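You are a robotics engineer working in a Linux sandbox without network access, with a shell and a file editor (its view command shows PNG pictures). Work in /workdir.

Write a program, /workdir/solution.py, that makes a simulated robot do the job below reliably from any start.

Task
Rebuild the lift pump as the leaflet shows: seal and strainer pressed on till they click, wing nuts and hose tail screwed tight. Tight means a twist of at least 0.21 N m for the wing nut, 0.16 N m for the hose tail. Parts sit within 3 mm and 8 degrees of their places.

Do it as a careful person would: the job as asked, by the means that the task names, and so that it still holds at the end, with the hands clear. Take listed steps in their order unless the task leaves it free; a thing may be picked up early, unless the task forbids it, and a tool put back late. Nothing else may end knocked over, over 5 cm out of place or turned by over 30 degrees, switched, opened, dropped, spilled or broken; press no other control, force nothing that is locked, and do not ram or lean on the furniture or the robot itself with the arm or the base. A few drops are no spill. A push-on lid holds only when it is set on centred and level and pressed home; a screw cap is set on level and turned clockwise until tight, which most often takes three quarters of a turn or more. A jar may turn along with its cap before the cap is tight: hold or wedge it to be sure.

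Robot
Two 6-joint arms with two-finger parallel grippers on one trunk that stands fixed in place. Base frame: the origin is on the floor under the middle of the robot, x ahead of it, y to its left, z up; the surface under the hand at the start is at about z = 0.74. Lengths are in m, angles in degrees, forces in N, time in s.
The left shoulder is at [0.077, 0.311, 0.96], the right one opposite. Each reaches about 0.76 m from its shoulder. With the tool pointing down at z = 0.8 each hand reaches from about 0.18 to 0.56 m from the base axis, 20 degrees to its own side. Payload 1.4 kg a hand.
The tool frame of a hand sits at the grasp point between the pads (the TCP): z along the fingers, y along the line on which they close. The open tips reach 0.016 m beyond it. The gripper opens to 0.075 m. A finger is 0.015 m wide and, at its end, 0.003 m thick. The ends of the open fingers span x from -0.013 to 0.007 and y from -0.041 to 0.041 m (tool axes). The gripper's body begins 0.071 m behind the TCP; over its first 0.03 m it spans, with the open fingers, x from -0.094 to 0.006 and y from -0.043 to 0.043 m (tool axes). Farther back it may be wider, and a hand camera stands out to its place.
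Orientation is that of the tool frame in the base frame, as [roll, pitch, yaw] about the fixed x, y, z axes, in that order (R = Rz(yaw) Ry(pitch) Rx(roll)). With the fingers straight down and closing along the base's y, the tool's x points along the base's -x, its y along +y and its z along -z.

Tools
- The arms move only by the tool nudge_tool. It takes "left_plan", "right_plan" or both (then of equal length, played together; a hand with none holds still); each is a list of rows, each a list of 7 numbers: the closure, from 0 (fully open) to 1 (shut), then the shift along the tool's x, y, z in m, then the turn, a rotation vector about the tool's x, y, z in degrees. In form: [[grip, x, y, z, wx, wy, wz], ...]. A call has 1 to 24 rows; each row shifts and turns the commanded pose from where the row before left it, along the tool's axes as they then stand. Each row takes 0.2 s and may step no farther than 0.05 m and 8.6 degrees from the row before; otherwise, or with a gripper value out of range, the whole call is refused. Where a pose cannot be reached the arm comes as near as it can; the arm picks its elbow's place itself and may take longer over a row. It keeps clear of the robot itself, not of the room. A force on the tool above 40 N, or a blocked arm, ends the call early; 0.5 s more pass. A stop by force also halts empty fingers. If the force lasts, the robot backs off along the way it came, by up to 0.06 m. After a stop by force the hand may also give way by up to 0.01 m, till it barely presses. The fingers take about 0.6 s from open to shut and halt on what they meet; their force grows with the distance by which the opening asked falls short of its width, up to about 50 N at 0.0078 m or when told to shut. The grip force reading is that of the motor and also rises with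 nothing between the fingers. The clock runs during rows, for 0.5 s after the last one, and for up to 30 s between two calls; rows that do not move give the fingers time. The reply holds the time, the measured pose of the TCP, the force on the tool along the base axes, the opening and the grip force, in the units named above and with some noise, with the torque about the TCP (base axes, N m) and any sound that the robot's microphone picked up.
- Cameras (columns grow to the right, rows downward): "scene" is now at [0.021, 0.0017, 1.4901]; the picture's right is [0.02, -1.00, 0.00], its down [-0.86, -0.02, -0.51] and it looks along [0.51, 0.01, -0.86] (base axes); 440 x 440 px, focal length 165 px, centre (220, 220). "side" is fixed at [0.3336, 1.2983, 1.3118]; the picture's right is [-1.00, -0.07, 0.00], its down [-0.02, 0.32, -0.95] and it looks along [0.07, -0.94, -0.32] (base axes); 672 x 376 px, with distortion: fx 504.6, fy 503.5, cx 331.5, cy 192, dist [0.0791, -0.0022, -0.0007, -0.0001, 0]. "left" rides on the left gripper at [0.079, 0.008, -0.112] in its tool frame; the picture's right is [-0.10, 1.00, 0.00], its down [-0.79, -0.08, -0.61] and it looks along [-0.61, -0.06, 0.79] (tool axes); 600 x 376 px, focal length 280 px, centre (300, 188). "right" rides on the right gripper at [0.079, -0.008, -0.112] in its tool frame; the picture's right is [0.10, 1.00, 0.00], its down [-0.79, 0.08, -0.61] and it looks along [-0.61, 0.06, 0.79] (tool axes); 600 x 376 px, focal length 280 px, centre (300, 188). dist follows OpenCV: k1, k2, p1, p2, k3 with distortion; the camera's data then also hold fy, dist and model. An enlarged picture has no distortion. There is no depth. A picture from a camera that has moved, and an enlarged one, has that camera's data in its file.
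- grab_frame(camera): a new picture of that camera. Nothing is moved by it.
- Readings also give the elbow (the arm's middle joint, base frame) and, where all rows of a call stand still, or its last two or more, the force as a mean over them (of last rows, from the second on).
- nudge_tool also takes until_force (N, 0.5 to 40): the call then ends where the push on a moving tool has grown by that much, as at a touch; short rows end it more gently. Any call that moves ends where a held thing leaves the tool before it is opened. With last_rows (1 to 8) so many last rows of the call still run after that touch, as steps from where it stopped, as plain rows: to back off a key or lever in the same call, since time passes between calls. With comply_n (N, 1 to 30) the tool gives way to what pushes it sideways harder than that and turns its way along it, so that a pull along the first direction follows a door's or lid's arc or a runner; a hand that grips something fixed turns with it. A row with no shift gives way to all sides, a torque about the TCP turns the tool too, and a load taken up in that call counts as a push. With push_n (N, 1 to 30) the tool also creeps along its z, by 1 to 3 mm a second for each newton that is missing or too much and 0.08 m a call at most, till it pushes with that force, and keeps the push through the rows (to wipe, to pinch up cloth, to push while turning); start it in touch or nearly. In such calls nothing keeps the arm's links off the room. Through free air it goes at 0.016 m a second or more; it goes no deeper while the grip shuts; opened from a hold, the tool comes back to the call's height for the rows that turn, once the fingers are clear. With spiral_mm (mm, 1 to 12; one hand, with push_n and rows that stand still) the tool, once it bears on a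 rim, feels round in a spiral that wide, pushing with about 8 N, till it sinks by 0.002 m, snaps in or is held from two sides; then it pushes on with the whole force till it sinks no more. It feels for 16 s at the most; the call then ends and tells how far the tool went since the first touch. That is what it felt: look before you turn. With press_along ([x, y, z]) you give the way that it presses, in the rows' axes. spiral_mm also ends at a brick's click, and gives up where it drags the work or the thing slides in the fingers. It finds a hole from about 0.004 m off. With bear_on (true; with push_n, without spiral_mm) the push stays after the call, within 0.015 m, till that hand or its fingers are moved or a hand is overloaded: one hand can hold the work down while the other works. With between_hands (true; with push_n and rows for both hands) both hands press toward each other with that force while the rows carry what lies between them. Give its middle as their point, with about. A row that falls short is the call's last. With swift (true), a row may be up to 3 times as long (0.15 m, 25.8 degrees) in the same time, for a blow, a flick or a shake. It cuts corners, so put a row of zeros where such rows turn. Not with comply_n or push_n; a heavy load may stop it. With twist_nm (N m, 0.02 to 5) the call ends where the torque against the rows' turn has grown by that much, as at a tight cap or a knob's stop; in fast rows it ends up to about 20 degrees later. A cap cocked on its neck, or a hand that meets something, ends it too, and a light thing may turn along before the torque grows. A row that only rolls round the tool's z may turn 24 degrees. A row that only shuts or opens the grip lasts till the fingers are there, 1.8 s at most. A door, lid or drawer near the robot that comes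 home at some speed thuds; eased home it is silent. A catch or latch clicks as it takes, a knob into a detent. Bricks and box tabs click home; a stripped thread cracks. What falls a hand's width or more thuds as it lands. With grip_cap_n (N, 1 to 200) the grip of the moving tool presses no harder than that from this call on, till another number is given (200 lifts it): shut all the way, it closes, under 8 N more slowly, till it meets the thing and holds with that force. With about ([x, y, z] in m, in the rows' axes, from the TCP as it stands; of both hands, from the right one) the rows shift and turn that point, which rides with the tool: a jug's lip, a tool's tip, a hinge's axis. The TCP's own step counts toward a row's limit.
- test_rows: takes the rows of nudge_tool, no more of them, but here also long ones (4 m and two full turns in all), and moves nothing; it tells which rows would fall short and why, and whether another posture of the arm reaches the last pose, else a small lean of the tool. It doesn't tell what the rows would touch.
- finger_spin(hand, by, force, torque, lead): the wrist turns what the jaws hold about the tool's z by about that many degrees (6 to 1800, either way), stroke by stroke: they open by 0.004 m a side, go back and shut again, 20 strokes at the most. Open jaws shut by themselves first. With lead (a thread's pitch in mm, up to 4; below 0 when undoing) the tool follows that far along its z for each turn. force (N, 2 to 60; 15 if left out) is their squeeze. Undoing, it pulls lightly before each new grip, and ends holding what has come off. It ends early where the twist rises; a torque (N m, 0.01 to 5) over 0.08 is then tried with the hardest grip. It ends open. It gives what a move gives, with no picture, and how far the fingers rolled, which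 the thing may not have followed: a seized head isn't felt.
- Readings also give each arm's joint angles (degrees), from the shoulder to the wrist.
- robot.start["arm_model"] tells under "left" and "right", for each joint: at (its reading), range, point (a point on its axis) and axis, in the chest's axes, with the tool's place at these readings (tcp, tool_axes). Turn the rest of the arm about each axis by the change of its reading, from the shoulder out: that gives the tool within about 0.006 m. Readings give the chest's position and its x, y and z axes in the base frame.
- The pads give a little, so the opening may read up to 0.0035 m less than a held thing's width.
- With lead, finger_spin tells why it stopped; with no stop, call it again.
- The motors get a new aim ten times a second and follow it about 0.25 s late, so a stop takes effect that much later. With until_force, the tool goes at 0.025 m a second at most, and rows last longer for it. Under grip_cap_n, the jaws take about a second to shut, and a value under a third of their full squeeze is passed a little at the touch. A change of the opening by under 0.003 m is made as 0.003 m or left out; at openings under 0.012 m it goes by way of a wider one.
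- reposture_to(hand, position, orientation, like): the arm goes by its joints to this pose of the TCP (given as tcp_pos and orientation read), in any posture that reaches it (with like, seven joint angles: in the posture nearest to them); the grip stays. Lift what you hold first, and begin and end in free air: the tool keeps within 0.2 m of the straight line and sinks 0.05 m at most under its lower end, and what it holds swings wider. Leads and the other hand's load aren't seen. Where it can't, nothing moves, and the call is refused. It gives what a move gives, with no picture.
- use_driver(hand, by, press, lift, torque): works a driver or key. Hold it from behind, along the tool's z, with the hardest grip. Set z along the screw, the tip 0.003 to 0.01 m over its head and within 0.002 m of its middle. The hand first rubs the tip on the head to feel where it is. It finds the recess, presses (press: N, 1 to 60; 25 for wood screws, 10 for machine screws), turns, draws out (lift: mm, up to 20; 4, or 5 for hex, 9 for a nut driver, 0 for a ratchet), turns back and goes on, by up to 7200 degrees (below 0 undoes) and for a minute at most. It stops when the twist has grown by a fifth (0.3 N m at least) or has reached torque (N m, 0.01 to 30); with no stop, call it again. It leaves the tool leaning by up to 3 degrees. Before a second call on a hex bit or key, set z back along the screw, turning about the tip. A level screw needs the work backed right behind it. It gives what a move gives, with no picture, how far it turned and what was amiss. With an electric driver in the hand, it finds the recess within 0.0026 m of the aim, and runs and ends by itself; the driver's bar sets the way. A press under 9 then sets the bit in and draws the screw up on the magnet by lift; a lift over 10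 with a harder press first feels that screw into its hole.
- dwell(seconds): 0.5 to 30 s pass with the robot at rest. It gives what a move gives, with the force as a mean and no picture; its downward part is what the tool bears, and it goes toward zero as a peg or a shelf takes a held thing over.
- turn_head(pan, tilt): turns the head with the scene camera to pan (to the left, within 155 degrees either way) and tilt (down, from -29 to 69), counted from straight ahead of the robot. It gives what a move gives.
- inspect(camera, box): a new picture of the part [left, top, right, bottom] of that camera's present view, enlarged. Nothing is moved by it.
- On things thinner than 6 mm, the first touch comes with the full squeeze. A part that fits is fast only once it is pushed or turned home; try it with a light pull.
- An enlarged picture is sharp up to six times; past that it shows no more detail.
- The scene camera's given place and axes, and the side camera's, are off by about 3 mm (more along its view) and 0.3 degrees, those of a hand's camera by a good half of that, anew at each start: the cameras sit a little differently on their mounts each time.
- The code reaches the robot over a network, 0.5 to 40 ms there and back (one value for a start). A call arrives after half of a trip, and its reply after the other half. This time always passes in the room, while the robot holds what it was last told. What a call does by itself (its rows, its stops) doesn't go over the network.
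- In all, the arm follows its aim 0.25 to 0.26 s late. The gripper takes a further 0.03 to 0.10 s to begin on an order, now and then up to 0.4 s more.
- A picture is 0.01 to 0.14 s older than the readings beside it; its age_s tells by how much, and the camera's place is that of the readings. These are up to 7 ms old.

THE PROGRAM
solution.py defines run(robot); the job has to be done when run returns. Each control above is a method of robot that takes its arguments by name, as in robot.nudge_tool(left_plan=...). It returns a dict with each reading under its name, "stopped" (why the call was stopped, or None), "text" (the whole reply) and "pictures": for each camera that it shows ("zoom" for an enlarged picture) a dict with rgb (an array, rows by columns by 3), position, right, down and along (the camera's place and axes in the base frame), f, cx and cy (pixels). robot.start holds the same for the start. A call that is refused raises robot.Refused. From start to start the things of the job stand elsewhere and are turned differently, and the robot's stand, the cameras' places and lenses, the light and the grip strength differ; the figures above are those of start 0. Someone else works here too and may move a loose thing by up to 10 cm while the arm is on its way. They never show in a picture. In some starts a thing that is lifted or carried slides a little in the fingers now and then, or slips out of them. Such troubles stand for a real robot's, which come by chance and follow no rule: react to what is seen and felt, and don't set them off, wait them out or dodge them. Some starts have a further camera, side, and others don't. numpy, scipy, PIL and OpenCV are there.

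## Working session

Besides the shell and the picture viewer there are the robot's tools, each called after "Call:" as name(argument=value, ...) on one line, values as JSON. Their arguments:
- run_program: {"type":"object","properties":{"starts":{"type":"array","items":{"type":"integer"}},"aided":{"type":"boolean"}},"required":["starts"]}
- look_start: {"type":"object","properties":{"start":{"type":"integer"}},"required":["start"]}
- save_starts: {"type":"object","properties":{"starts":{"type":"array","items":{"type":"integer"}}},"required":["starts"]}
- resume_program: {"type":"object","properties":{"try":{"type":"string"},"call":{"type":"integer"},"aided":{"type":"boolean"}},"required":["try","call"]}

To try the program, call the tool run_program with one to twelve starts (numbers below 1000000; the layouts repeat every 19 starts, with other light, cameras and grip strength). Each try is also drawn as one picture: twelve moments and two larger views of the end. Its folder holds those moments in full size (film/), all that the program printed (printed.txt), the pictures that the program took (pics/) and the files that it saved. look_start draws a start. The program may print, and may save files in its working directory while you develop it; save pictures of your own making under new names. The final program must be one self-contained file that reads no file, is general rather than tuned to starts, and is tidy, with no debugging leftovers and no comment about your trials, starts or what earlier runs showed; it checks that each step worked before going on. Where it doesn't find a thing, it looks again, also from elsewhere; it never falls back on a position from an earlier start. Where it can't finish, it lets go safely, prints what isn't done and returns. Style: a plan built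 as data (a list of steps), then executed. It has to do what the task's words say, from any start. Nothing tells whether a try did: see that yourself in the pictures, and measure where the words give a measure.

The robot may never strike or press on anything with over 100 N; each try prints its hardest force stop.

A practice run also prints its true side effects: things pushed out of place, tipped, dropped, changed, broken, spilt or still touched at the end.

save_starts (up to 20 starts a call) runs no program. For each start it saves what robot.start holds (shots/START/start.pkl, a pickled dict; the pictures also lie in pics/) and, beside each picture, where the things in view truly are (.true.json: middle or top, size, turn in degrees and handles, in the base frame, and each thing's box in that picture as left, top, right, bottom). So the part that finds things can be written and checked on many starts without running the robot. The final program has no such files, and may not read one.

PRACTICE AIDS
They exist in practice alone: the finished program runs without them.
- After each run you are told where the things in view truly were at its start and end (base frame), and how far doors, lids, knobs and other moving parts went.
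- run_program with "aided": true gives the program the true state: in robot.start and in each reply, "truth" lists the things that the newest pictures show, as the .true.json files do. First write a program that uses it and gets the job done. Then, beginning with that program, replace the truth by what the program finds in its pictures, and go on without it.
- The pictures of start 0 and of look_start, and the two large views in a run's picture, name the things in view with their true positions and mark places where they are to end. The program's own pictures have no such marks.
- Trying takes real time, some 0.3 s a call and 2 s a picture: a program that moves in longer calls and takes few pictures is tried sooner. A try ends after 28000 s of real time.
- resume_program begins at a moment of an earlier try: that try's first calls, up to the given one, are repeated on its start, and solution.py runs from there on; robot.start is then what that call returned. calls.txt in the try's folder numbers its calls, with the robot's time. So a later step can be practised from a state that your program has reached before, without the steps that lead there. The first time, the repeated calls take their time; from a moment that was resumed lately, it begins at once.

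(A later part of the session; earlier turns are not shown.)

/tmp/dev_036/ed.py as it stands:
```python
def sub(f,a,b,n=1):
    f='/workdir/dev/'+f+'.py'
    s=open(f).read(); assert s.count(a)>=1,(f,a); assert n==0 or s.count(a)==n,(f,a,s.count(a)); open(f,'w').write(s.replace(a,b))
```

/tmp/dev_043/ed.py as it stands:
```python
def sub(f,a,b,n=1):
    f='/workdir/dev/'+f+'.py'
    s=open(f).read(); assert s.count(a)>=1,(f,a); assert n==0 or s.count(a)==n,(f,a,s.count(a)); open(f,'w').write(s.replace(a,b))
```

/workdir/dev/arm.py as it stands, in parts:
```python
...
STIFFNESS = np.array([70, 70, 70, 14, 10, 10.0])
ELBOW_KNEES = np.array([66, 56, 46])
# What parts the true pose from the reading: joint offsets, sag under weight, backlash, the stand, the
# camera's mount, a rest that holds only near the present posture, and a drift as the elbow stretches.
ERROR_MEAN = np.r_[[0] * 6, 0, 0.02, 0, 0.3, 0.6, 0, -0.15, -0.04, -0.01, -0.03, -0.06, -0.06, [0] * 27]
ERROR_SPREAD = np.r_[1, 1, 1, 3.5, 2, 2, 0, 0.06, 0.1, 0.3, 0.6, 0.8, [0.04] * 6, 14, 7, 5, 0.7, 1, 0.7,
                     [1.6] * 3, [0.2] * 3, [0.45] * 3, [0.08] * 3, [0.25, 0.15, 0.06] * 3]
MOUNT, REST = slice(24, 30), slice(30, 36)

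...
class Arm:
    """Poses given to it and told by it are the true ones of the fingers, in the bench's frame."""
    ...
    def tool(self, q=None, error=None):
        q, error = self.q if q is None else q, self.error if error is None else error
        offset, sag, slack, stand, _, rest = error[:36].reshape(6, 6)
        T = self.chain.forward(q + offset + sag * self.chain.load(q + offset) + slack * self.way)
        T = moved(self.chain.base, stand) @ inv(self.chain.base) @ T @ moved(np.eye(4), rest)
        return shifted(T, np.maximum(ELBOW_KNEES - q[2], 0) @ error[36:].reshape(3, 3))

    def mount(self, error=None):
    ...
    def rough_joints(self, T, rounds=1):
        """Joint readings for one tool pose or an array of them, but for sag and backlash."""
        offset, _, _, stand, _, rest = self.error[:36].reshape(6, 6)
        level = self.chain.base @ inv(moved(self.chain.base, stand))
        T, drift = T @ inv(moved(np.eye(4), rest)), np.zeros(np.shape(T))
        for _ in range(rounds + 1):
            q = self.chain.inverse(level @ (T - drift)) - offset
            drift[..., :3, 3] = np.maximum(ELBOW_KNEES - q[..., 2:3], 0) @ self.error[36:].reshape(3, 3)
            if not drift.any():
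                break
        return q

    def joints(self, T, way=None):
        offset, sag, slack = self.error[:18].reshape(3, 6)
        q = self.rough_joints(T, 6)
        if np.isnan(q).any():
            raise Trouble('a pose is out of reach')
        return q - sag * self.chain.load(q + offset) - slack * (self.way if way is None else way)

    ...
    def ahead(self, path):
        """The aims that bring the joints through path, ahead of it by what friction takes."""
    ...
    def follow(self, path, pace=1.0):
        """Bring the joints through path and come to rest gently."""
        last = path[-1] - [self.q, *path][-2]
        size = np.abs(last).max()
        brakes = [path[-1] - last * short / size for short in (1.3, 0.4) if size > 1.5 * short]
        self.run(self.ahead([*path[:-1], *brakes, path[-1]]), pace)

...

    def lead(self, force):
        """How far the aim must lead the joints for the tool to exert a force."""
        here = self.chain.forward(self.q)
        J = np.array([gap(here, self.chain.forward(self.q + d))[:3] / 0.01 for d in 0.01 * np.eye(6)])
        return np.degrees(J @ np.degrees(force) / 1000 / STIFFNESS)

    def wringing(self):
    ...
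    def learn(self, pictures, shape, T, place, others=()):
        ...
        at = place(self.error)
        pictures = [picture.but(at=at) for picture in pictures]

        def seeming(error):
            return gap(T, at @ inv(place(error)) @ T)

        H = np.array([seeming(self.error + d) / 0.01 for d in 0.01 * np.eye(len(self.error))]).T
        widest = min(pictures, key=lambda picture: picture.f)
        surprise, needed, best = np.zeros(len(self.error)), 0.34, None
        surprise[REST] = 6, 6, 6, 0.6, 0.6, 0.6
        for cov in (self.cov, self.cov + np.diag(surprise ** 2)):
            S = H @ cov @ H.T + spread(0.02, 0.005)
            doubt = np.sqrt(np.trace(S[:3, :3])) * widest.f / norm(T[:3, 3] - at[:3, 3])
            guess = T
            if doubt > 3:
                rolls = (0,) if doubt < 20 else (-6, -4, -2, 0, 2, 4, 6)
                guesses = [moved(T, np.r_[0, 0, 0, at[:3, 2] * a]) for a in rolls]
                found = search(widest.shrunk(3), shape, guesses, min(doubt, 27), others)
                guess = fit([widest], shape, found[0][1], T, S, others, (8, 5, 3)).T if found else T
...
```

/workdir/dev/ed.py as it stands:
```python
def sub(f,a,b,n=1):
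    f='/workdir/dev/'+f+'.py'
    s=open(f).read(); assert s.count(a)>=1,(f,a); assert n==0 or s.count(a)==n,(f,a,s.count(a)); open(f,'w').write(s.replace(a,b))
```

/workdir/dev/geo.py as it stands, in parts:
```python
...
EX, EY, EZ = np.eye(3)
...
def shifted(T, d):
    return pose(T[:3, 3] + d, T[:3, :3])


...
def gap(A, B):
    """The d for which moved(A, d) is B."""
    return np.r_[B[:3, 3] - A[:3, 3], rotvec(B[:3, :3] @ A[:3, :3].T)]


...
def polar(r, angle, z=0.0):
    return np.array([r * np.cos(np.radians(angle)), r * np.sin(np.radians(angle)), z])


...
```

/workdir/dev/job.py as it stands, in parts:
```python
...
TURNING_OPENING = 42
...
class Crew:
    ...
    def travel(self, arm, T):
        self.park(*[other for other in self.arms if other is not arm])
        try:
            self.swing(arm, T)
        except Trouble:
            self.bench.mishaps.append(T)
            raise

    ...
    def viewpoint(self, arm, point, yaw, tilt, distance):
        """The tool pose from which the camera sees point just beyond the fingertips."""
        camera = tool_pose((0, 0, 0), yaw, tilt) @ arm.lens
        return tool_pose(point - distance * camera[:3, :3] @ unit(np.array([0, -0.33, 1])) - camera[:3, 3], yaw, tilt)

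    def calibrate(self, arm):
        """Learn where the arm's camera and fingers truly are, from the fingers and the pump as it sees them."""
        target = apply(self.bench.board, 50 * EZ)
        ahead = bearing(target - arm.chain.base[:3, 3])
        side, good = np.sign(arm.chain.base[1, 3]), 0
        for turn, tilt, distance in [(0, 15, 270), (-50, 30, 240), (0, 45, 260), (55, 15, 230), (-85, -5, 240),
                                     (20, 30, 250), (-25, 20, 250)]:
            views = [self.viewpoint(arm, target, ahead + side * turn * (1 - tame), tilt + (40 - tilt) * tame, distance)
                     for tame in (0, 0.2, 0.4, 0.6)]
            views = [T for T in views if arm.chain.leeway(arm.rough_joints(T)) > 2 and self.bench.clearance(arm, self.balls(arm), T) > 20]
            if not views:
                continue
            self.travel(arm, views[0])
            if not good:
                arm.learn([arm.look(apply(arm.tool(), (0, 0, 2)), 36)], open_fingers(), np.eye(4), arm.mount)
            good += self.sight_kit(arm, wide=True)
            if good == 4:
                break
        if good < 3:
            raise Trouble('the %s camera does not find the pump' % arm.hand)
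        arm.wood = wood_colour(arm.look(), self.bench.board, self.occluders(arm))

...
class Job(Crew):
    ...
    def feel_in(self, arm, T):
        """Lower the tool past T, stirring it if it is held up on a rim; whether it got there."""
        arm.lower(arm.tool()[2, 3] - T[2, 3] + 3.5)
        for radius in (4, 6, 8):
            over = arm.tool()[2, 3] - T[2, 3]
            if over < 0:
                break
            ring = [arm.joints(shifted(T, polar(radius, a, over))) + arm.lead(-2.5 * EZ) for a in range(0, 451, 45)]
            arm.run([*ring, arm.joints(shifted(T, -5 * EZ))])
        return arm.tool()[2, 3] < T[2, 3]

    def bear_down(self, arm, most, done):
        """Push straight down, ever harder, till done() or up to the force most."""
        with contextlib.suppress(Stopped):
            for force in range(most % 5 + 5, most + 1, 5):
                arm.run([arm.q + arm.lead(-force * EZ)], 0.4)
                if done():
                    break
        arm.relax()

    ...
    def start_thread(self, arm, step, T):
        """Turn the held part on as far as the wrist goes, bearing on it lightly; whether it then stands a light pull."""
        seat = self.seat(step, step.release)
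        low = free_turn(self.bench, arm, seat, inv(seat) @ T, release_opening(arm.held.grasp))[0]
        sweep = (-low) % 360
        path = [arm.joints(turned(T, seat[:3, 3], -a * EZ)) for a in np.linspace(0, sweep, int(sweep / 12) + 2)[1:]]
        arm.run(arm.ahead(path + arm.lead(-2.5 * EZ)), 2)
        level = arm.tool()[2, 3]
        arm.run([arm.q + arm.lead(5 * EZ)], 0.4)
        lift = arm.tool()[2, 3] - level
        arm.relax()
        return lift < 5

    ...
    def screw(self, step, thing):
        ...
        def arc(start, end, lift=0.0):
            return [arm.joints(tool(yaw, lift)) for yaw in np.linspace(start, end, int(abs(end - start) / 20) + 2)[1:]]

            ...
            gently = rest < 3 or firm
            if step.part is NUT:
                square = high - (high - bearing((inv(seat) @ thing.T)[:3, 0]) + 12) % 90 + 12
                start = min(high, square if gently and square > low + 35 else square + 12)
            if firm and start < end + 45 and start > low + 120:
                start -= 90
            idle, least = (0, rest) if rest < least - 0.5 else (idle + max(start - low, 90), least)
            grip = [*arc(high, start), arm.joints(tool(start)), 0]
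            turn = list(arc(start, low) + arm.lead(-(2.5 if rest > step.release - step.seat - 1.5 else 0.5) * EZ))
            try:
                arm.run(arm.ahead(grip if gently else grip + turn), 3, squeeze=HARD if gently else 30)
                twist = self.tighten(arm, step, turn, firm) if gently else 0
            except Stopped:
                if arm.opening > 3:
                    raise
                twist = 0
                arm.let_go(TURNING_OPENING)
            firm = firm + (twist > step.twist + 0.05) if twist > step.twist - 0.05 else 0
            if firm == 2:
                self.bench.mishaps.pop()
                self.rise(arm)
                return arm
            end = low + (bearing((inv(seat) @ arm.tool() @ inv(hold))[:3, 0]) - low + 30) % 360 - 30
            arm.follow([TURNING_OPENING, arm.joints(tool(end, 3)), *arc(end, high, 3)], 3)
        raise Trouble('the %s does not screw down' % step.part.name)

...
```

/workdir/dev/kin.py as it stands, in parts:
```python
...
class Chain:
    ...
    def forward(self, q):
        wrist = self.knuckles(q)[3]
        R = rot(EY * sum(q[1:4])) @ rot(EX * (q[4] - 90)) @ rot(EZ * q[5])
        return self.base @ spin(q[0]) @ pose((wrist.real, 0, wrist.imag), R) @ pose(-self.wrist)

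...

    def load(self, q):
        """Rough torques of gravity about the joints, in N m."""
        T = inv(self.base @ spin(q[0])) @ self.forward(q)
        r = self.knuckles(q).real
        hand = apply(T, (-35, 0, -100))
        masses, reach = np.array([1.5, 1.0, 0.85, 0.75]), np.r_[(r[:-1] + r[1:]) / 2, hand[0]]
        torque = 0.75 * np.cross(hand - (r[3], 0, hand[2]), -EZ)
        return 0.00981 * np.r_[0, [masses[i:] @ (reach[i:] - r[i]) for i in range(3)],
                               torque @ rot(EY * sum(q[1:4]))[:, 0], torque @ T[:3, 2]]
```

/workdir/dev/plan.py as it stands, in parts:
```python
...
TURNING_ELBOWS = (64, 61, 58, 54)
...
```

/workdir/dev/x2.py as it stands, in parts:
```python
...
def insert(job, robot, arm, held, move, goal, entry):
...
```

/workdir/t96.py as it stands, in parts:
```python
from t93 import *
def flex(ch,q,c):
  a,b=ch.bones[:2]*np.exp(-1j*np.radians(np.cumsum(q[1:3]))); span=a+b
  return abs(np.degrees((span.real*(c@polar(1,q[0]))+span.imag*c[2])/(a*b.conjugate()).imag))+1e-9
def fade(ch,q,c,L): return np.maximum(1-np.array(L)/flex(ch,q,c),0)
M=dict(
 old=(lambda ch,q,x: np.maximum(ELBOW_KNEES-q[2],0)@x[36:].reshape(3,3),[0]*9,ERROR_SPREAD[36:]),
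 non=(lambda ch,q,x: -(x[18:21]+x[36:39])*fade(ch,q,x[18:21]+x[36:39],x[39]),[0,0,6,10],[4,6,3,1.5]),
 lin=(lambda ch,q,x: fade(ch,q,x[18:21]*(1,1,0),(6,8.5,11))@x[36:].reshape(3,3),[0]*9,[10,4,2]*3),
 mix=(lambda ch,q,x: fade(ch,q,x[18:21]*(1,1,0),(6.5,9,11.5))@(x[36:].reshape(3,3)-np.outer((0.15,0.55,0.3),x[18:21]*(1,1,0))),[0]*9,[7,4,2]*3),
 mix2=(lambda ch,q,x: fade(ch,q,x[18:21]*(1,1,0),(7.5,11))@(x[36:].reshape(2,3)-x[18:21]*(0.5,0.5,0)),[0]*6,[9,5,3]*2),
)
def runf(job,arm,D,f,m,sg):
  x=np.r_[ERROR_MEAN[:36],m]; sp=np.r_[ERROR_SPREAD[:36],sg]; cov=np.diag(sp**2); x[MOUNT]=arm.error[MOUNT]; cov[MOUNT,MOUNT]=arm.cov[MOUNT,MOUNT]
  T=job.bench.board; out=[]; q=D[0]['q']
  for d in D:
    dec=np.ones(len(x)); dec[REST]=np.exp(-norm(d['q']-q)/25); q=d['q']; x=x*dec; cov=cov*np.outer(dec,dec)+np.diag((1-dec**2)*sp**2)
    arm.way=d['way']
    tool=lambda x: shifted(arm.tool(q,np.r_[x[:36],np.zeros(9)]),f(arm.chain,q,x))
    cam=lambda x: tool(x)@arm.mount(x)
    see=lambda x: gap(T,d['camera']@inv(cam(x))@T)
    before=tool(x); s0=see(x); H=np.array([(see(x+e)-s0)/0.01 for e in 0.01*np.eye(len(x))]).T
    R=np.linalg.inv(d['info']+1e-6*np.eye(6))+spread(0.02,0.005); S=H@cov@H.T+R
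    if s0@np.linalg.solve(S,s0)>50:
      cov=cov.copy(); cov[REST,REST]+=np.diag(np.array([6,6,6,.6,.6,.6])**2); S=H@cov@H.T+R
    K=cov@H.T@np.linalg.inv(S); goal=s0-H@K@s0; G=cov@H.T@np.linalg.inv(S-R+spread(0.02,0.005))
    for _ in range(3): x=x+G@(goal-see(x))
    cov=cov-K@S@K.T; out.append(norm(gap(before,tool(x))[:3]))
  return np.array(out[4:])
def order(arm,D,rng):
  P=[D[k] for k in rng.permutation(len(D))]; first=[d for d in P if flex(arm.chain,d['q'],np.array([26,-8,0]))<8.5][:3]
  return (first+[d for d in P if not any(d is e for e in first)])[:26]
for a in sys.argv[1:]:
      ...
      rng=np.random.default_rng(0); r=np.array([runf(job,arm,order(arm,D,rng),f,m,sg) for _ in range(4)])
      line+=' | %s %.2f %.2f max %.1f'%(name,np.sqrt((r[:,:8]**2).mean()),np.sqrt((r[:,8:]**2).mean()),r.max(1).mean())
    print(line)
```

```bash
cd /workdir && python3 - <<'E'
s=open('t96.py').read()
s=s.replace("cov[REST,REST]+=np.diag(np.array([6,6,6,.6,.6,.6])**2);","cov[30:,30:]+=np.diag(np.r_[SR,SR,SR,.6,.6,.6,np.array(sg)*SG]**2);")
s=s.replace("def flex","SR,SG=float(os.environ['SR']),float(os.environ['SG'])\ndef flex")
s=s.replace("return (first+[d for d in P if not any(d is e for e in first)])[:26]","L=(first+[d for d in P if not any(d is e for e in first)])[:20]\n  return L[:4]+[L[k+j] for k in range(4,20,2) for j in (0,1,0,1)]")
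s=s.replace("line+=' | %s %.2f %.2f max %.1f'%(name,np.sqrt((r[:,:8]**2).mean()),np.sqrt((r[:,8:]**2).mean()),r.max(1).mean())","r=r.reshape(4,-1,2,2); line+=' | %s %.2f/%.1f again %.2f/%.1f'%(name,np.sqrt((r[:,:,0]**2).mean()),r[:,:,0].max((1,2)).mean(),np.sqrt((r[:,:,1]**2).mean()),r[:,:,1].max((1,2)).mean())")
s=s.replace(" lin=(lambda"," #lin=(lambda").replace(" mix2=(lambda"," #mix2=(lambda")
s=s.replace(" mix=("," non2=(lambda ch,q,x: -(x[18:21]*(1,1,0)+x[36:39])*fade(ch,q,x[18:21]*(1,1,0)+x[36:39],x[39]*np.array([.8,1,1.2])).mean(),[0,0,3,10],[5,6,3,2]),\n mix=(")
open('t96.py','w').write(s)
E
for p in "6 1" "3 1"; do set -- $p; export SR=$1 SG=$2; echo $p; (OMP_NUM_THREADS=1 python3 t96.py 116,1 114,1 129,1 > a.txt &  OMP_NUM_THREADS=1 python3 t96.py 104,0 95,1 128,0 > b.txt; wait); cat a.txt b.txt | sed 's/  */ /g'; done
```

```text
6 1
116,1 | old 3.66/9.5 again 2.85/9.0 | non 1.89/4.6 again 0.86/1.5 | non2 1.92/4.6 again 0.94/1.8 | mix 2.65/5.4 again 2.03/4.6
114,1 | old 2.35/5.8 again 1.36/4.1 | non 2.20/6.1 again 1.89/5.5 | non2 1.73/4.7 again 0.97/2.4 | mix 1.49/3.7 again 0.80/1.7
129,1 | old 1.74/4.3 again 0.80/1.5 | non 2.00/5.0 again 1.80/4.8 | non2 1.87/5.1 again 1.44/3.8 | mix 1.61/4.2 again 0.73/1.5
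104,0 | old 1.56/3.7 again 0.77/1.5 | non 2.09/4.8 again 1.25/2.8 | non2 2.03/4.4 again 1.90/3.8 | mix 1.86/4.8 again 0.78/1.4
95,1 | old 1.79/5.1 again 0.80/1.5 | non 1.35/2.9 again 0.78/1.5 | non2 1.24/2.6 again 0.73/1.5 | mix 1.33/3.0 again 0.67/1.2
128,0 | old 1.05/2.3 again 0.56/1.3 | non 0.88/1.8 again 0.61/1.3 | non2 0.87/1.8 again 0.59/1.3 | mix 0.87/1.8 again 0.59/1.2
3 1
116,1 | old 3.77/10.0 again 2.70/7.8 | non 1.89/4.6 again 0.86/1.5 | non2 1.93/4.6 again 0.94/1.8 | mix 2.49/4.9 again 2.09/4.6
114,1 | old 2.38/5.8 again 1.22/3.2 | non 2.17/6.1 again 1.83/5.4 | non2 1.81/4.9 again 0.87/1.9 | mix 1.49/3.7 again 0.80/1.7
129,1 | old 1.74/4.3 again 0.80/1.5 | non 1.99/5.0 again 1.78/4.7 | non2 1.81/5.1 again 1.14/2.9 | mix 1.61/4.2 again 0.73/1.5
104,0 | old 1.56/3.7 again 0.77/1.5 | non 2.20/5.1 again 1.27/2.8 | non2 1.75/4.4 again 1.15/2.8 | mix 1.86/4.8 again 0.78/1.4
95,1 | old 1.79/5.1 again 0.80/1.5 | non 1.35/2.9 again 0.78/1.5 | non2 1.24/2.6 again 0.73/1.5 | mix 1.33/3.0 again 0.67/1.2
128,0 | old 1.05/2.3 again 0.56/1.3 | non 0.88/1.8 again 0.61/1.3 | non2 0.87/1.8 again 0.59/1.3 | mix 0.87/1.8 again 0.59/1.2
```

```bash
cd /workdir && python3 - <<'E'
s=open('t96.py').read()
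s=s.replace("cov[30:,30:]+=np.diag(np.r_[SR,SR,SR,.6,.6,.6,np.array(sg)*SG]**2);","cov+=np.diag(np.r_[sp[:24]*SB,[0]*6,[SR]*3,[SR/10]*3,np.array(sg)*SG]**2);")
s=s.replace("def flex","SB=float(os.environ['SB'])\ndef flex")
s=s.replace(" non=(lambda"," #non=(lambda")
open('t96.py','w').write(s)
E
for p in "4 1 0.2" "4 0.5 0.5"; do set -- $p; export SR=$1 SG=$2 SB=$3; echo $p; (OMP_NUM_THREADS=1 python3 t96.py 116,1 114,1 129,1 > a.txt &  OMP_NUM_THREADS=1 python3 t96.py 104,0 95,1 128,0 > b.txt; wait); cat a.txt b.txt | sed 's/  */ /g'; done
```

```text
4 1 0.2
116,1 | old 4.10/9.6 again 2.84/7.6 | non2 1.92/4.6 again 0.92/1.7 | mix 2.59/5.0 again 2.15/4.5
114,1 | old 2.45/5.8 again 1.14/3.3 | non2 1.80/4.7 again 0.89/2.0 | mix 1.49/3.7 again 0.80/1.7
129,1 | old 1.74/4.3 again 0.80/1.5 | non2 1.87/5.1 again 1.18/3.1 | mix 1.61/4.2 again 0.73/1.5
104,0 | old 1.56/3.7 again 0.77/1.5 | non2 1.63/4.1 again 1.05/2.3 | mix 1.86/4.8 again 0.78/1.4
95,1 | old 1.79/5.1 again 0.80/1.5 | non2 1.24/2.6 again 0.73/1.5 | mix 1.33/3.0 again 0.67/1.2
128,0 | old 1.05/2.3 again 0.56/1.3 | non2 0.87/1.8 again 0.59/1.3 | mix 0.87/1.8 again 0.59/1.2
4 0.5 0.5
116,1 | old 4.35/9.7 again 3.06/7.7 | non2 1.94/4.6 again 0.92/1.7 | mix 5.80/9.8 again 4.91/7.1
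114,1 | old 2.59/5.8 again 1.29/3.9 | non2 1.88/4.7 again 0.95/2.3 | mix 1.49/3.7 again 0.80/1.7
129,1 | old 1.74/4.3 again 0.80/1.5 | non2 1.99/5.1 again 1.18/3.1 | mix 1.61/4.2 again 0.73/1.5
104,0 | old 1.56/3.7 again 0.77/1.5 | non2 1.62/4.1 again 1.21/2.4 | mix 1.86/4.8 again 0.78/1.4
95,1 | old 1.79/5.1 again 0.80/1.5 | non2 1.24/2.6 again 0.73/1.5 | mix 1.33/3.0 again 0.67/1.2
128,0 | old 1.05/2.3 again 0.56/1.3 | non2 0.87/1.8 again 0.59/1.3 | mix 0.87/1.8 again 0.59/1.2
```

```bash
cd /workdir && python3 - <<'E'
s=open('t96.py').read()
s=s.replace(" old=(lambda"," #old=(lambda").replace(" non2=(lambda"," #non2=(lambda")
s=s.replace(" mix=(",""" hyb=(lambda ch,q,x: -(x[18:21]*(1,1,0)+x[36:39])*fade(ch,q,x[18:21]*(1,1,0)+x[36:39],x[39]*np.array([.8,1,1.2])).mean()+max(58-q[2],0)*x[40:43],[0,0,3,10,0,0,0],[5,6,3,2,.2,.12,.06]),
 hyb2=(lambda ch,q,x: fade(ch,q,x[18:21]*(1,1,0),(4,7,9.5,12))@(x[36:].reshape(4,3)-np.outer((0,0.2,0.5,0.3),x[18:21]*(1,1,0))),[0]*12,[3,2,1]+[7,4,2]*3),
 mix=(""")
s=s.replace("    print(line)","    print(line)\n    if a=='116,1': print(r.reshape(4,-1).round(1))")
open('t96.py','w').write(s)
E
for p in "6 1 0"; do set -- $p; export SR=$1 SG=$2 SB=$3; echo $p; (OMP_NUM_THREADS=1 python3 t96.py 116,1 114,1 129,1 > a.txt &  OMP_NUM_THREADS=1 python3 t96.py 104,0 95,1 128,0 > b.txt; wait); cat a.txt b.txt | sed 's/  */ /g'; done
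```

```text
6 1 0
116,1 | hyb 2.22/5.4 again 1.03/2.4 | hyb2 2.74/6.3 again 2.09/5.7 | mix 2.65/5.4 again 2.03/4.6
[[ 2.9 4.2 12.8 4.6 11.5 2.2 0.6 0.5 2.2 2.8 0.9 1.3 1.7 2.5 0.9 1.2 1.5 4.4 1.5 4.9 7.1 2.7 1.1 1.3 5. 1.1 1.6 0.2 0.9 1.3 0.5 0.3]
 [ 3.1 3.8 1.4 0.5 0.5 2.1 0.7 0.7 1.4 2.8 0.8 1.5 1.8 1.8 1.7 1. 1.4 2.8 0.9 1.5 2.7 1.6 2.2 0.6 1.5 1.5 0.1 0.7 1.1 0.7 0.8 0.5]
 [ 0.9 1.1 0.3 0.5 1.9 0.3 0.3 0.1 1.6 3. 0.3 0.8 1.4 2. 0.8 0.9 0.5 0.5 0.4 0.2 1.3 1.2 1. 0.8 0.7 0.8 0.3 0.4 2.5 0.6 1.5 0.5]
 [ 3.3 0.9 0.8 0.4 1.6 1.8 0.5 0.7 1.7 0.8 0.5 0.5 1.4 1.3 0.9 0.7 1.7 2. 0.7 1.3 2.2 1.9 1.3 1.1 3.2 1.1 1.9 0.8 0.4 0.6 0.3 0.4]]
114,1 | hyb 1.88/5.3 again 1.28/3.7 | hyb2 1.46/3.5 again 0.72/1.5 | mix 1.49/3.7 again 0.80/1.7
129,1 | hyb 1.68/4.3 again 0.80/1.5 | hyb2 1.54/3.8 again 0.72/1.4 | mix 1.61/4.2 again 0.73/1.5
104,0 | hyb 2.11/5.2 again 1.02/2.1 | hyb2 1.76/4.2 again 0.87/1.7 | mix 1.86/4.8 again 0.78/1.4
95,1 | hyb 1.25/2.9 again 0.73/1.5 | hyb2 1.34/2.9 again 0.66/1.2 | mix 1.33/3.0 again 0.67/1.2
128,0 | hyb 0.97/2.2 again 0.59/1.3 | hyb2 0.86/1.8 again 0.53/1.1 | mix 0.87/1.8 again 0.59/1.2
```

```bash
cd /workdir && cat > solution.py <<'E'
def run(robot):
    s = robot.start
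    print(s['text'][:900])
    for rows in ([[0.44, 0, 0, 0, 0, 0, 0]], [[1, 0, 0, 0, 0, 0, 0]], [[1, 0, 0, -0.003, 0, 0, 0]], [[1, 0, 0, 0.003, 0, 0, 0]], [[1, 0, 0, 0, 0, 0, 0], [1, 0, 0, 0.2, 0, 0, 0]]):
        print(rows, robot.test_rows(right_plan=rows)['text'][:400])
    r = robot.nudge_tool(right_plan=[[0.44, 0, 0, 0, 0, 0, 0]], swift=True)
    print(r['text'][:900])
E
```

```text
(no output)
```

Call:
resume_program(try="048_start116", call=470)

```text
start 116: the program ran to its end; ended at 616 s after 6 calls; force stops 0; side effects: pump cover is still touched; picture: runs/050_start116/film.png
truly, at the start (base frame, m): pump impeller middle [0.42, 0.15, 0.769], turned -90.0 degrees; pump gasket middle [0.53, 0.134, 0.764], turned -90.0 degrees; pump cover middle [0.367, -0.227, 0.766], turned 114.0 degrees; valve poppet middle [0.519, 0.246, 0.773], turned -74.0 degrees; shaft seal middle [0.42, 0.085, 0.765], turned -90.0 degrees; wing nut middle [0.325, 0.088, 0.747], turned -122.0 degrees; wing nut middle [0.442, -0.339, 0.747], turned 68.0 degrees; wing nut middle [0.32, -0.054, 0.747], turned 82.0 degrees; inlet strainer middle [0.46, -0.215, 0.765], turned 76.0 degrees; hose tail middle [0.421, 0.287, 0.758], turned -1.0 degrees; pump motor middle [0.495, -0.02, 0.797], turned -90.0 degrees; lift pump kit board middle [0.495, -0.03, 0.753], turned -90.0 degrees
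truly, at the end (base frame, m): pump impeller middle [0.495, -0.03, 0.826], turned -94.0 degrees; pump gasket middle [0.494, -0.041, 0.822], turned -90.0 degrees; pump cover middle [0.485, -0.024, 0.836], turned 150.0 degrees; valve poppet middle [0.519, 0.246, 0.773], turned -74.0 degrees; shaft seal middle [0.495, -0.03, 0.814], turned -107.0 degrees; wing nut middle [0.352, 0.117, 0.749], turned 158.0 degrees; wing nut middle [0.533, -0.008, 0.846], turned -18.0 degrees; wing nut middle [0.495, -0.074, 0.84], turned 177.0 degrees; inlet strainer middle [0.46, -0.215, 0.765], turned 76.0 degrees; hose tail middle [0.421, 0.287, 0.758], turned -1.0 degrees; pump motor middle [0.495, -0.02, 0.797], turned -90.0 degrees; lift pump kit board middle [0.495, -0.03, 0.753], turned -90.0 degrees; lift pump leaflet middle [0.766, -0.064, 0.873], turned -81.0 degrees
time_s: 615.0
left_tcp_pos: [0.2892, 0.3798, 0.987]
left_orientation: [179.6, 17.6, -164.6]
left_wrist_force: [0.4, 0.1, -0.7]
left_wrist_torque: [0.0, 0.0, 0.02]
left_opening: 0.075
left_gripper_force: 0.1
left_joint angles: [-19.0, -13.1, 0.0, 114.1, 61.5, 89.3, -3.4]
left_elbow: [0.0221, 0.287, 1.217]
right_tcp_pos: [0.5224, 0.0072, 0.869]
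right_orientation: [174.6, 39.2, 165.4]
right_wrist_force: [-5.0, -5.2, 0.6]
right_wrist_torque: [0.06, 0.03, 0.13]
right_opening: 0.0129
right_gripper_force: 29.8
right_joint angles: [38.4, 47.2, 0.0, 68.1, 34.3, 116.5, 43.8]
right_elbow: [0.2269, -0.1671, 1.1389]
right joints allow a turn about the tool's z of: [70.0, -170.0]
chest position: [0.0002, -0.0001, 0.9599]
chest axes: [[1.0, 0.0, 0.0], [0.0, 1.0, 0.0], [0.0, 0.0, 1.0]]
head pan, tilt: [0.1, 60.1]
[[0.44, 0, 0, 0, 0, 0, 0]] every row is in reach
[[1, 0, 0, 0, 0, 0, 0]] every row is in reach
[[1, 0, 0, -0.003, 0, 0, 0]] every row is in reach
[[1, 0, 0, 0.003, 0, 0, 0]] every row is in reach
[[1, 0, 0, 0, 0, 0, 0], [1, 0, 0, 0.2, 0, 0, 0]] right hand would fall short: row 2 (row 2: the arm is stretched; short by 0.021 m and 0.0 degrees; no clear posture reaches the last pose from here; it does with the tool turned by [6.0, -12.0, 6.0] degrees about the base axes)
time_s: 616.1
left_tcp_pos: [0.2892, 0.3798, 0.9871]
left_orientation: [179.6, 17.6, -164.6]
left_wrist_force: [0.2, 0.0, 0.0]
left_mean force: [0.14, 0.07, -0.03]
left_wrist_torque: [0.01, 0.04, 0.03]
left_opening: 0.075
left_gripper_force: 0.2
left_joint angles: [-19.0, -13.1, 0.0, 114.1, 61.5, 89.3, -3.4]
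left_elbow: [0.0221, 0.287, 1.217]
right_tcp_pos: [0.5171, 0.0008, 0.8625]
right_orientation: [176.9, 38.0, 166.6]
right_wrist_force: [3.5, 2.3, 0.3]
right_mean force: [-1.07, -1.21, 0.45]
right_wrist_torque: [0.0, 0.07, 0.04]
right_opening: 0.042
right_gripper_force: 0.1
right_joint angles: [38.3, 47.4, 0.0, 68.5, 35.8, 116.7, 43.8]
right_elbow: [0.228, -0.1671, 1.1389]
right joints allow a turn about the tool's z of: [70.0, -170.0]
chest position: [0.0002, -0.0001, 0.9599]
chest axes: [[1.0, 0.0, 0.0], [0.0, 1.0, 0.0], [0.0, 0.0, 1.0]]
head pan, tilt: [0.1, 60.1]
```

```bash
cd /workdir && cp runs/048_start116/solution.py solution.py && cat >> solution.py <<'E'
_run0 = Arm.run
def _run1(self, path, pace=1.0, squeeze=None, **options):
    if pace == 3 and np.isscalar(path[0]) and _CALLS[0] > 440:
        keep = self.closure, self.way, self.aim
        rows = self.rows(path, pace); self.closure, self.way, self.aim = keep
        print(_CALLS[0], self.q, self.aim, self.opening); print(np.array(rows) * (1, 1000, 1000, 1000, 1, 1, 1))
        for n in (1, 2, len(rows)):
            print(n, self.robot.test_rows(**{self.hand + '_plan': rows[:n]})['text'][:300])
        r = self.robot.nudge_tool(**{self.hand + '_plan': rows}, swift=True)
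        print('\n'.join(l for l in r['text'].split('\n') if not l.startswith(('left_', 'chest', 'head'))))
        raise SystemExit
    return _run0(self, path, pace, squeeze, **options)
Arm.run = _run1
_r = run
def run(robot):
    try: _r(robot)
    except SystemExit: pass
E
```

```text
(no output)
```

Call:
resume_program(try="046_start116", call=370)

```text
start 116: the program ran to its end; ended at 598 s after 86 calls; force stops 0; side effects: none; picture: runs/051_start116/film.png
truly, at the start (base frame, m): pump impeller middle [0.42, 0.15, 0.769], turned -90.0 degrees; pump gasket middle [0.53, 0.134, 0.764], turned -90.0 degrees; pump cover middle [0.367, -0.227, 0.766], turned 114.0 degrees; valve poppet middle [0.519, 0.246, 0.773], turned -74.0 degrees; shaft seal middle [0.42, 0.085, 0.765], turned -90.0 degrees; wing nut middle [0.325, 0.088, 0.747], turned -122.0 degrees; wing nut middle [0.442, -0.339, 0.747], turned 68.0 degrees; wing nut middle [0.32, -0.054, 0.747], turned 82.0 degrees; inlet strainer middle [0.46, -0.215, 0.765], turned 76.0 degrees; hose tail middle [0.421, 0.287, 0.758], turned -1.0 degrees; pump motor middle [0.495, -0.02, 0.797], turned -90.0 degrees; lift pump kit board middle [0.495, -0.03, 0.753], turned -90.0 degrees
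truly, at the end (base frame, m): pump impeller middle [0.495, -0.03, 0.826], turned -94.0 degrees; pump gasket middle [0.495, -0.041, 0.822], turned -90.0 degrees; pump cover middle [0.486, -0.024, 0.836], turned 150.0 degrees; valve poppet middle [0.519, 0.246, 0.773], turned -74.0 degrees; shaft seal middle [0.495, -0.03, 0.814], turned -107.0 degrees; wing nut middle [0.533, -0.008, 0.846], turned 156.0 degrees; wing nut middle [0.442, -0.339, 0.747], turned 68.0 degrees; wing nut middle [0.495, -0.074, 0.84], turned 177.0 degrees; inlet strainer middle [0.46, -0.215, 0.765], turned 76.0 degrees; hose tail middle [0.421, 0.287, 0.758], turned -1.0 degrees; pump motor middle [0.495, -0.02, 0.797], turned -90.0 degrees; lift pump kit board middle [0.495, -0.03, 0.753], turned -90.0 degrees; lift pump leaflet middle [0.766, -0.064, 0.873], turned -81.0 degrees
452 [ 38.25  47.08  68.3   34.25 115.81  43.56] [ 38.03  48.05  68.3   37.15 117.02  43.95] 12.6
[[  0.44   0.     0.     0.     0.     0.     0.  ]
 [  0.44 -14.42  17.07 -11.86  -2.77  -1.16   0.85]
 [  0.44  -5.18  -3.21  -3.68 -11.27  -0.89 -15.7 ]
 [  0.44  -1.81  -2.49  -0.51 -10.7   -0.69 -15.77]
 [  0.44  -0.68  -2.56   0.76 -10.68  -0.44 -15.74]
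 [  0.44   2.33  -2.31   3.93 -10.85  -0.14 -15.56]
 [  0.44   0.68  -3.77   2.22 -10.06  -0.34 -14.59]
 [  0.44  -0.02  -0.11   0.01  -0.45  -0.11  -0.66]
 [  0.44  -0.01  -0.04   0.    -0.2   -0.05  -0.29]]
1 every row is in reach
2 every row is in reach
9 every row is in reach
time_s: 597.6
right_tcp_pos: [0.5346, -0.0006, 0.8778]
right_orientation: [-171.6, 39.4, -91.3]
right_wrist_force: [-2.3, -0.5, -0.3]
right_wrist_torque: [-0.01, -0.01, 0.01]
right_opening: 0.0417
right_gripper_force: 0.4
right_joint angles: [27.1, 48.8, 0.0, 63.2, 38.8, 61.1, -51.0]
right_elbow: [0.255, -0.2002, 1.1341]
right joints allow a turn about the tool's z of: [170.0, -60.0]
```

```bash
cd /workdir && grep -B9 -A1 "can't take that pose" runs/044_start111/log.txt | sed 's/  */ /g' | cut -c1-200; grep -B5 -A1 "can't take that pose" runs/044_start97/log.txt | sed 's/  */ /g' | cut -c1-200; grep -l "can't take that pose" runs/*/log.txt
```

```text
[ 414 576.9 1666] on seat wing nut True 0.34 [-0.01 0.22 6.93 -0.59 -1.42 -2.7 ] 8.5] yaw 22 tilt 40 side 0 [] o083_seat
[ 417 583.8 1684] learn left True 0.60 n192 [-0.18 -0.05 0.02 0. -0.03 0.03] q3 56 
[ 418 583.8 1685] on seat wing nut True 0.30 [ 0.1 -0.08 6.11 0.21 -1.11 80.64] .9] yaw 21 tilt 40 side -0 [] o084_seat
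[ 421 589.9 1700] learn left True 0.56 n194 [-0.13 0.11 0.15 0. -0.06 0.02] q3 55 
[ 422 589.9 1701] on seat wing nut True 0.28 [ 0.04 -0.18 5.64 -0.05 1.14 168.31] .9] yaw 22 tilt 40 side -0 [] o085_seat
[ 424 595.9 1716] <nudge_tool {'swift': True}> left hand out of reach, approached as far as the arm can: row 1 (row 1: the arm can't take that pose from this posture; short by 0.0 m and 3.0 degrees)
[ 424 595.9 1716] !! run Stopped the arm fell short 
--
[ 433 608.5 1730] on seat wing nut True 0.44 [ 0.23 -0.43 5.69 0.19 -0.44 78.39] 4. ] yaw 31 tilt 30 side 0 [] o086_seat
[ 433 608.5 1730] SCREW
[ 434 611.8 1734] travel right p [533.2 -15.8 886. ] yaw 86 tilt 35 side 0
[ 437 615.7 1739] learn right True 0.66 n412 [-4.1 1.82 -0.1 -0.03 0.23 0.44] q3 55 o087_learn
[ 438 615.7 1742] on seat wing nut True 0.41 [ 0.07 -0.01 5.82 -0.43 -1.16 78.71] 8. ] yaw 87 tilt 35 side 0 [] o088_seat
[ 440 621.8 1756] <nudge_tool {'swift': True}> right hand out of reach, approached as far as the arm can: row 1 (row 1: the arm can't take that pose from this posture; short by 0.0 m and 3.0 degrees)
[ 440 621.8 1756] !! run Stopped the arm fell short 
runs/029_start52/log.txt
runs/036_start40/log.txt
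runs/036_start47/log.txt
runs/044_start97/log.txt
runs/048_start116/log.txt
```

```bash
cd /workdir && for d in 029_start52 036_start40 036_start47; do echo $d; grep -B3 "can't take that pose" runs/$d/log.txt | sed 's/  */ /g' | cut -c1-220 | head -16; done
```

```text
029_start52
[ 351 471.9 973] settle [-0.25 -0.13 -1.42 0.02 0.32 0.17] tries 3
[ 352 473.1 977] feel_in True [-0.14 0.42 -0.26] calls 1 F [3.3, 0.4, 2.4]
[ 353 475.5 986] started p [534.5 -12. 857.2] yaw 78 tilt 29 side 0 -> p [529.4 -4.4 857.3] yaw -18 tilt 30 side 0 z 83.6
[ 354 476.8 989] <nudge_tool {}> right hand out of reach, approached as far as the arm can: row 1 (row 1: the arm can't take that pose from this posture; short by 0.0 m and 3.0 degrees)
036_start40
[ 371 506.6 1195] on seat wing nut True 0.30 [-0.06 0.07 5.87 -0.05 -0.49 72.07] 7.5] yaw 92 tilt 35 side 1 [] o077_seat
[ 374 513.7 1208] learn right True 0.57 n414 [-4.73 1.59 0.81 -0.08 0.53 0.48] q3 45 o078_learn
[ 375 513.7 1210] on seat wing nut True 0.28 [ -0.46 -0.01 7.56 -0.83 -0.43 138.21] 9.6] yaw 92 tilt 35 side 1 [] o079_seat
[ 377 518.6 1224] <nudge_tool {'swift': True}> right hand out of reach, approached as far as the arm can: row 1 (row 1: the arm can't take that pose from this posture; short by 0.0 m and 3.0 degrees)
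--
[ 428 598.4 1372] on seat wing nut True 0.32 [ 0.42 0.05 4.11 0.16 0.29 49.65] 0.1] yaw 92 tilt 35 side 0 [] o097_seat
[ 431 605.4 1389] learn right True 0.58 n417 [-4.42 0.71 0.63 -0.12 0.33 0.39] q3 46 o098_learn
[ 432 605.4 1390] on seat wing nut True 0.30 [ -0.43 -0. 5.94 -1.09 -1.34 138.43] 8.3] yaw 92 tilt 35 side 1 [] o099_seat
[ 434 610.8 1406] <nudge_tool {'swift': True}> right hand out of reach, approached as far as the arm can: row 1 (row 1: the arm can't take that pose from this posture; short by 0.0 m and 4.0 degrees)
036_start47
[ 414 551.7 1445] settle [-2.48 0.69 -2.43 0.41 0.57 -0.28] tries 5
[ 416 555.7 1461] feel_in True [-0.16 1.59 -0.45] calls 2 F [-7.6, 5.8, -1.1]
[ 417 558.5 1473] started p [525. 34.9 854.4] yaw 31 tilt 29 side -0 -> p [535.5 47.5 853.8] yaw -94 tilt 30 side 1 z 83.1
[ 418 559.8 1478] <nudge_tool {}> left hand out of reach, approached as far as the arm can: row 1 (row 1: the arm can't take that pose from this posture; short by 0.0 m and 4.0 degrees)
```

```bash
cd /workdir && cp -r dev /tmp/dev_048 && cp -r dev dev_048 && python3 - <<'E'
import sys; sys.path.insert(0,'dev')
from ed import *
sub('kin','''    def load(self, q):''','''    def flex(self, q, shift):
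        """By how many degrees the elbow bends to carry the wrist through a small level shift, at one posture or many."""
        upper, fore = (self.bones[k] * np.exp(-1j * np.radians(q[..., 1:k + 2].sum(-1))) for k in (0, 1))
        outward = (complex(*shift[:2]) * np.exp(-1j * np.radians(q[..., 0]))).real
        return np.degrees(np.abs(outward * (upper + fore).real / (upper * fore.conj()).imag))

    def load(self, q):''')
sub('arm','''ELBOW_KNEES = np.array([66, 56, 46])
''','''FLEX_KNEES, FLEX_SHARES = np.array([4, 7, 9.5, 12]), np.array([0, 0.2, 0.5, 0.3])
''')
sub('arm','''-0.06, -0.06, [0] * 27]''','''-0.06, -0.06, [0] * 30]''')
sub('arm','''[0.08] * 3, [0.25, 0.15, 0.06] * 3]
MOUNT, REST = slice(24, 30), slice(30, 36)''','''[0.08] * 3, 3, 2, 1, [7, 4, 2] * 3]
MOUNT, REST, DRIFT = slice(24, 30), slice(30, 36), slice(36, None)
SURPRISE = np.r_[[0] * 30, [6] * 3, [0.6] * 3, ERROR_SPREAD[DRIFT]]''')
sub('arm','''        return shifted(T, np.maximum(ELBOW_KNEES - q[2], 0) @ error[36:].reshape(3, 3))
''','''        return shifted(T, self.drift(q, error))

    def drift(self, q, error):
        """How far the tool strays at one posture or many: the stand's seeming shift fades as the elbow stretches."""
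        shift = error[18:21] * (1, 1, 0)
        fade = 1 - FLEX_KNEES / np.maximum(self.chain.flex(q, shift)[..., None], FLEX_KNEES)
        return fade @ (error[DRIFT].reshape(-1, 3) - np.outer(FLEX_SHARES, shift))
''')
sub('arm','''np.maximum(ELBOW_KNEES - q[..., 2:3], 0) @ self.error[36:].reshape(3, 3)''','''self.drift(q, self.error)''')
sub('arm','''        surprise, needed, best = np.zeros(len(self.error)), 0.34, None
        surprise[REST] = 6, 6, 6, 0.6, 0.6, 0.6
        for cov in (self.cov, self.cov + np.diag(surprise ** 2)):''','''        needed, best = 0.34, None
        for cov in (self.cov, self.cov + np.diag(SURPRISE ** 2)):''')
sub('arm','''    def lead(self, force):
        """How far the aim must lead the joints for the tool to exert a force."""
        here = self.chain.forward(self.q)
        J = np.array([gap(here, self.chain.forward(self.q + d))[:3] / 0.01 for d in 0.01 * np.eye(6)])
        return np.degrees(J @ np.degrees(force) / 1000 / STIFFNESS)
''','''    def pressing(self, q, force):
        """The aim at which the tool, with the joints at q, presses down with that force."""
        rises = np.array([self.chain.forward(q + d)[2, 3] for d in 0.01 * np.eye(6)]) - self.chain.forward(q)[2, 3]
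        return q - np.degrees(force * rises / 1000 / np.radians(0.01) / STIFFNESS)
''')
sub('job','''ring = [arm.joints(shifted(T, polar(radius, a, over))) + arm.lead(-2.5 * EZ) for a''','''ring = [arm.pressing(arm.joints(shifted(T, polar(radius, a, over))), 2.5) for a''')
sub('job','''[arm.q + arm.lead(-force * EZ)]''','''[arm.pressing(arm.q, force)]''')
sub('job','''arm.ahead(path + arm.lead(-2.5 * EZ))''','''arm.ahead([arm.pressing(q, 2.5) for q in path])''')
sub('job','''[arm.q + arm.lead(5 * EZ)]''','''[arm.pressing(arm.q, -5)]''')
sub('job','''turn = list(arc(start, low) + arm.lead(-(2.5 if rest > step.release - step.seat - 1.5 else 0.5) * EZ))''','''turn = [arm.pressing(q, 2.5 if rest > step.release - step.seat - 1.5 else 0.5) for q in arc(start, low)]''')
sub('job','''arm.follow([TURNING_OPENING, arm.joints''','''arm.follow([arm.q, TURNING_OPENING, arm.joints''')
sub('job','''            views = [self.viewpoint(arm, target, ahead + side * turn * (1 - tame), tilt + (40 - tilt) * tame, distance)
                     for tame in (0, 0.2, 0.4, 0.6)]''','''            views = [self.viewpoint(arm, target, ahead + side * turn * (1 - tame), tilt + (45 - tilt) * lean, distance)
                     for tame in (0, 0.3, 0.6) for lean in (0, 0.25, 0.5, 0.75)]''')
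sub('job','''            self.travel(arm, views[0])''','''            self.travel(arm, max(views, key=lambda T: min(arm.rough_joints(T)[2], TURNING_ELBOWS[0] + 4)))''')
E
grep -n "lead(\|ELBOW_KNEES" dev/{geo,vis,kin,models,arm,plan,find,job,harness,truth,off}.py; cat dev/truth.py | head -40
```

```text
NAMES = {'shaft seal': SEAL, 'pump impeller': IMPELLER, 'pump gasket': GASKET, 'pump cover': COVER, 'wing nut': NUT, 'inlet strainer': STRAINER, 'valve poppet': POPPET, 'hose tail': TAIL}
import pickle, io
def loads(b, robot=None):
    class U(pickle.Unpickler):
        def persistent_load(self, p):
            k = p[0]
            return robot if k == 'robot' else PARTS[p[1]] if k == 'part' else PARTS[p[1]].grasps[p[2]] if k == 'grasp' else PLAN[p[1]] if k == 'step' else globals()[p[1]] if k == 'class' else np.zeros(p[1], np.uint8)
    return U(io.BytesIO(b)).load()
Bench.stand = pose(2 * EX)
```

```bash
cd /workdir && for d in runs/046_start*; do echo "== $d"; grep "!!" $d/log.txt | grep -v "torque grew" | sed 's/  */ /g' | cut -c1-130 | head -12; done
```

```text
== runs/046_start114
[ 154 188.6 503] !! run Stopped stopped in row 1 (left hand): the force on the tool passed its limit at 40 N (the readings are fro
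[ 190 228.4 566] !! run Stopped stopped in row 1 (right hand): the force on the tool passed its limit at 40 N (the readings are fr
[ 405 534.6 1372] !! run Stopped stopped in row 1 (right hand): the held thing left the tool; the commanded pose is now the measur
[ 966 1299.9 2873] !! carry_out Trouble the hose tail is not where it was 
== runs/046_start116
[ 366 470.1 1333] !! carry_out Trouble the wing nut is not where it was 
[ 432 557.1 1444] !! screw Trouble the wing nut is not on its thread 
[ 445 575.8 1462] !! screw Trouble the wing nut is not on its thread 
[ 458 594.9 1481] !! screw Trouble the wing nut is not on its thread 
[ 471 614.2 1498] !! screw Trouble the wing nut is not on its thread 
[ 484 633.3 1515] !! screw Trouble the wing nut is not on its thread 
[ 497 652.5 1533] !! screw Trouble the wing nut is not on its thread 
[ 510 671.2 1550] !! screw Trouble the wing nut is not on its thread 
[ 523 690.6 1569] !! screw Trouble the wing nut is not on its thread 
[ 536 709.6 1586] !! screw Trouble the wing nut is not on its thread 
[ 549 728.5 1604] !! screw Trouble the wing nut is not on its thread 
[ 562 747.3 1620] !! screw Trouble the wing nut is not on its thread 
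== runs/046_start118
== runs/046_start120
[ 212 254.1 602] !! run Stopped stopped in row 1 (right hand): the held thing left the tool; the commanded pose is now the measure
[ 366 484.6 1210] !! run Stopped stopped in row 3 (left hand): the held thing left the tool; the commanded pose is now the measure
[ 608 878.2 1983] !! carry_out Trouble the strainer is not where it was 
[ 713 997.7 2138] !! run Stopped stopped in row 6 (left hand): the held thing left the tool; the commanded pose is now the measure
== runs/046_start121
[ 536 763.2 1757] !! run Stopped stopped in row 2 (left hand): the held thing left the tool; the commanded pose is now the measure
== runs/046_start122
[ 225 275.1 665] !! run Stopped stopped in row 5 (left hand): the held thing left the tool; the commanded pose is now the measured
[ 382 518.1 1258] !! run Stopped stopped in row 7 (left hand): the held thing left the tool; the commanded pose is now the measure
[ 398 545.0 1300] !! take Trouble the fingers missed the wing nut 
[ 445 614.0 1407] !! run Stopped stopped in row 5 (right hand): the held thing left the tool; the commanded pose is now the measur
[ 627 895.4 2057] !! run Stopped stopped in row 1 (right hand): the held thing left the tool; the commanded pose is now the measur
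[ 649 929.0 2104] !! run Stopped stopped in row 7 (right hand): the held thing left the tool; the commanded pose is now the measur
== runs/046_start126
[ 498 618.1 1515] !! run Stopped stopped in row 4 (right hand): the held thing left the tool; the commanded pose is now the measur
[ 610 776.8 1755] !! take Trouble the fingers missed the wing nut 
[ 782 1019.1 2282] !! run Stopped stopped in row 1 (left hand): the held thing left the tool; the commanded pose is now the measur
== runs/046_start128
== runs/046_start129
[ 709 849.4 2051] !! screw Trouble there is no room to turn the wing nut 
[ 716 860.4 2059] !! screw Trouble there is no room to turn the wing nut 
[ 722 869.5 2067] !! screw Trouble there is no room to turn the wing nut 
[ 728 878.8 2074] !! screw Trouble there is no room to turn the wing nut 
[ 734 888.0 2081] !! screw Trouble there is no room to turn the wing nut 
[ 740 897.3 2089] !! screw Trouble there is no room to turn the wing nut 
[ 746 906.5 2096] !! screw Trouble there is no room to turn the wing nut 
[ 752 915.8 2103] !! screw Trouble there is no room to turn the wing nut 
[ 758 925.1 2111] !! screw Trouble there is no room to turn the wing nut 
[ 764 934.4 2118] !! screw Trouble there is no room to turn the wing nut 
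[ 770 943.7 2125] !! screw Trouble there is no room to turn the wing nut 
[ 776 953.1 2134] !! screw Trouble there is no room to turn the wing nut 
== runs/046_start130
[ 533 754.0 1632] !! run Stopped stopped in row 3 (right hand): the held thing left the tool; the commanded pose is now the measur
[ 590 838.8 1749] !! run Stopped stopped in row 1 (right hand): the held thing left the tool; the commanded pose is now the measur
== runs/046_start131
[ 164 201.3 472] !! check_under Trouble the impeller is not home 
[ 225 271.4 592] !! run Stopped stopped in row 4 (right hand): the held thing left the tool; the commanded pose is now the measure
[ 268 339.8 693] !! run Stopped stopped in row 2 (right hand): the held thing left the tool; the commanded pose is now the measure
[ 468 649.2 1470] !! run Stopped stopped in row 5 (left hand): the held thing left the tool; the commanded pose is now the measure
[ 684 978.9 2085] !! run Stopped stopped in row 2 (left hand): the held thing left the tool; the commanded pose is now the measure
== runs/046_start132
[ 194 232.3 525] !! run Stopped stopped in row 3 (right hand): the held thing left the tool; the commanded pose is now the measure
```

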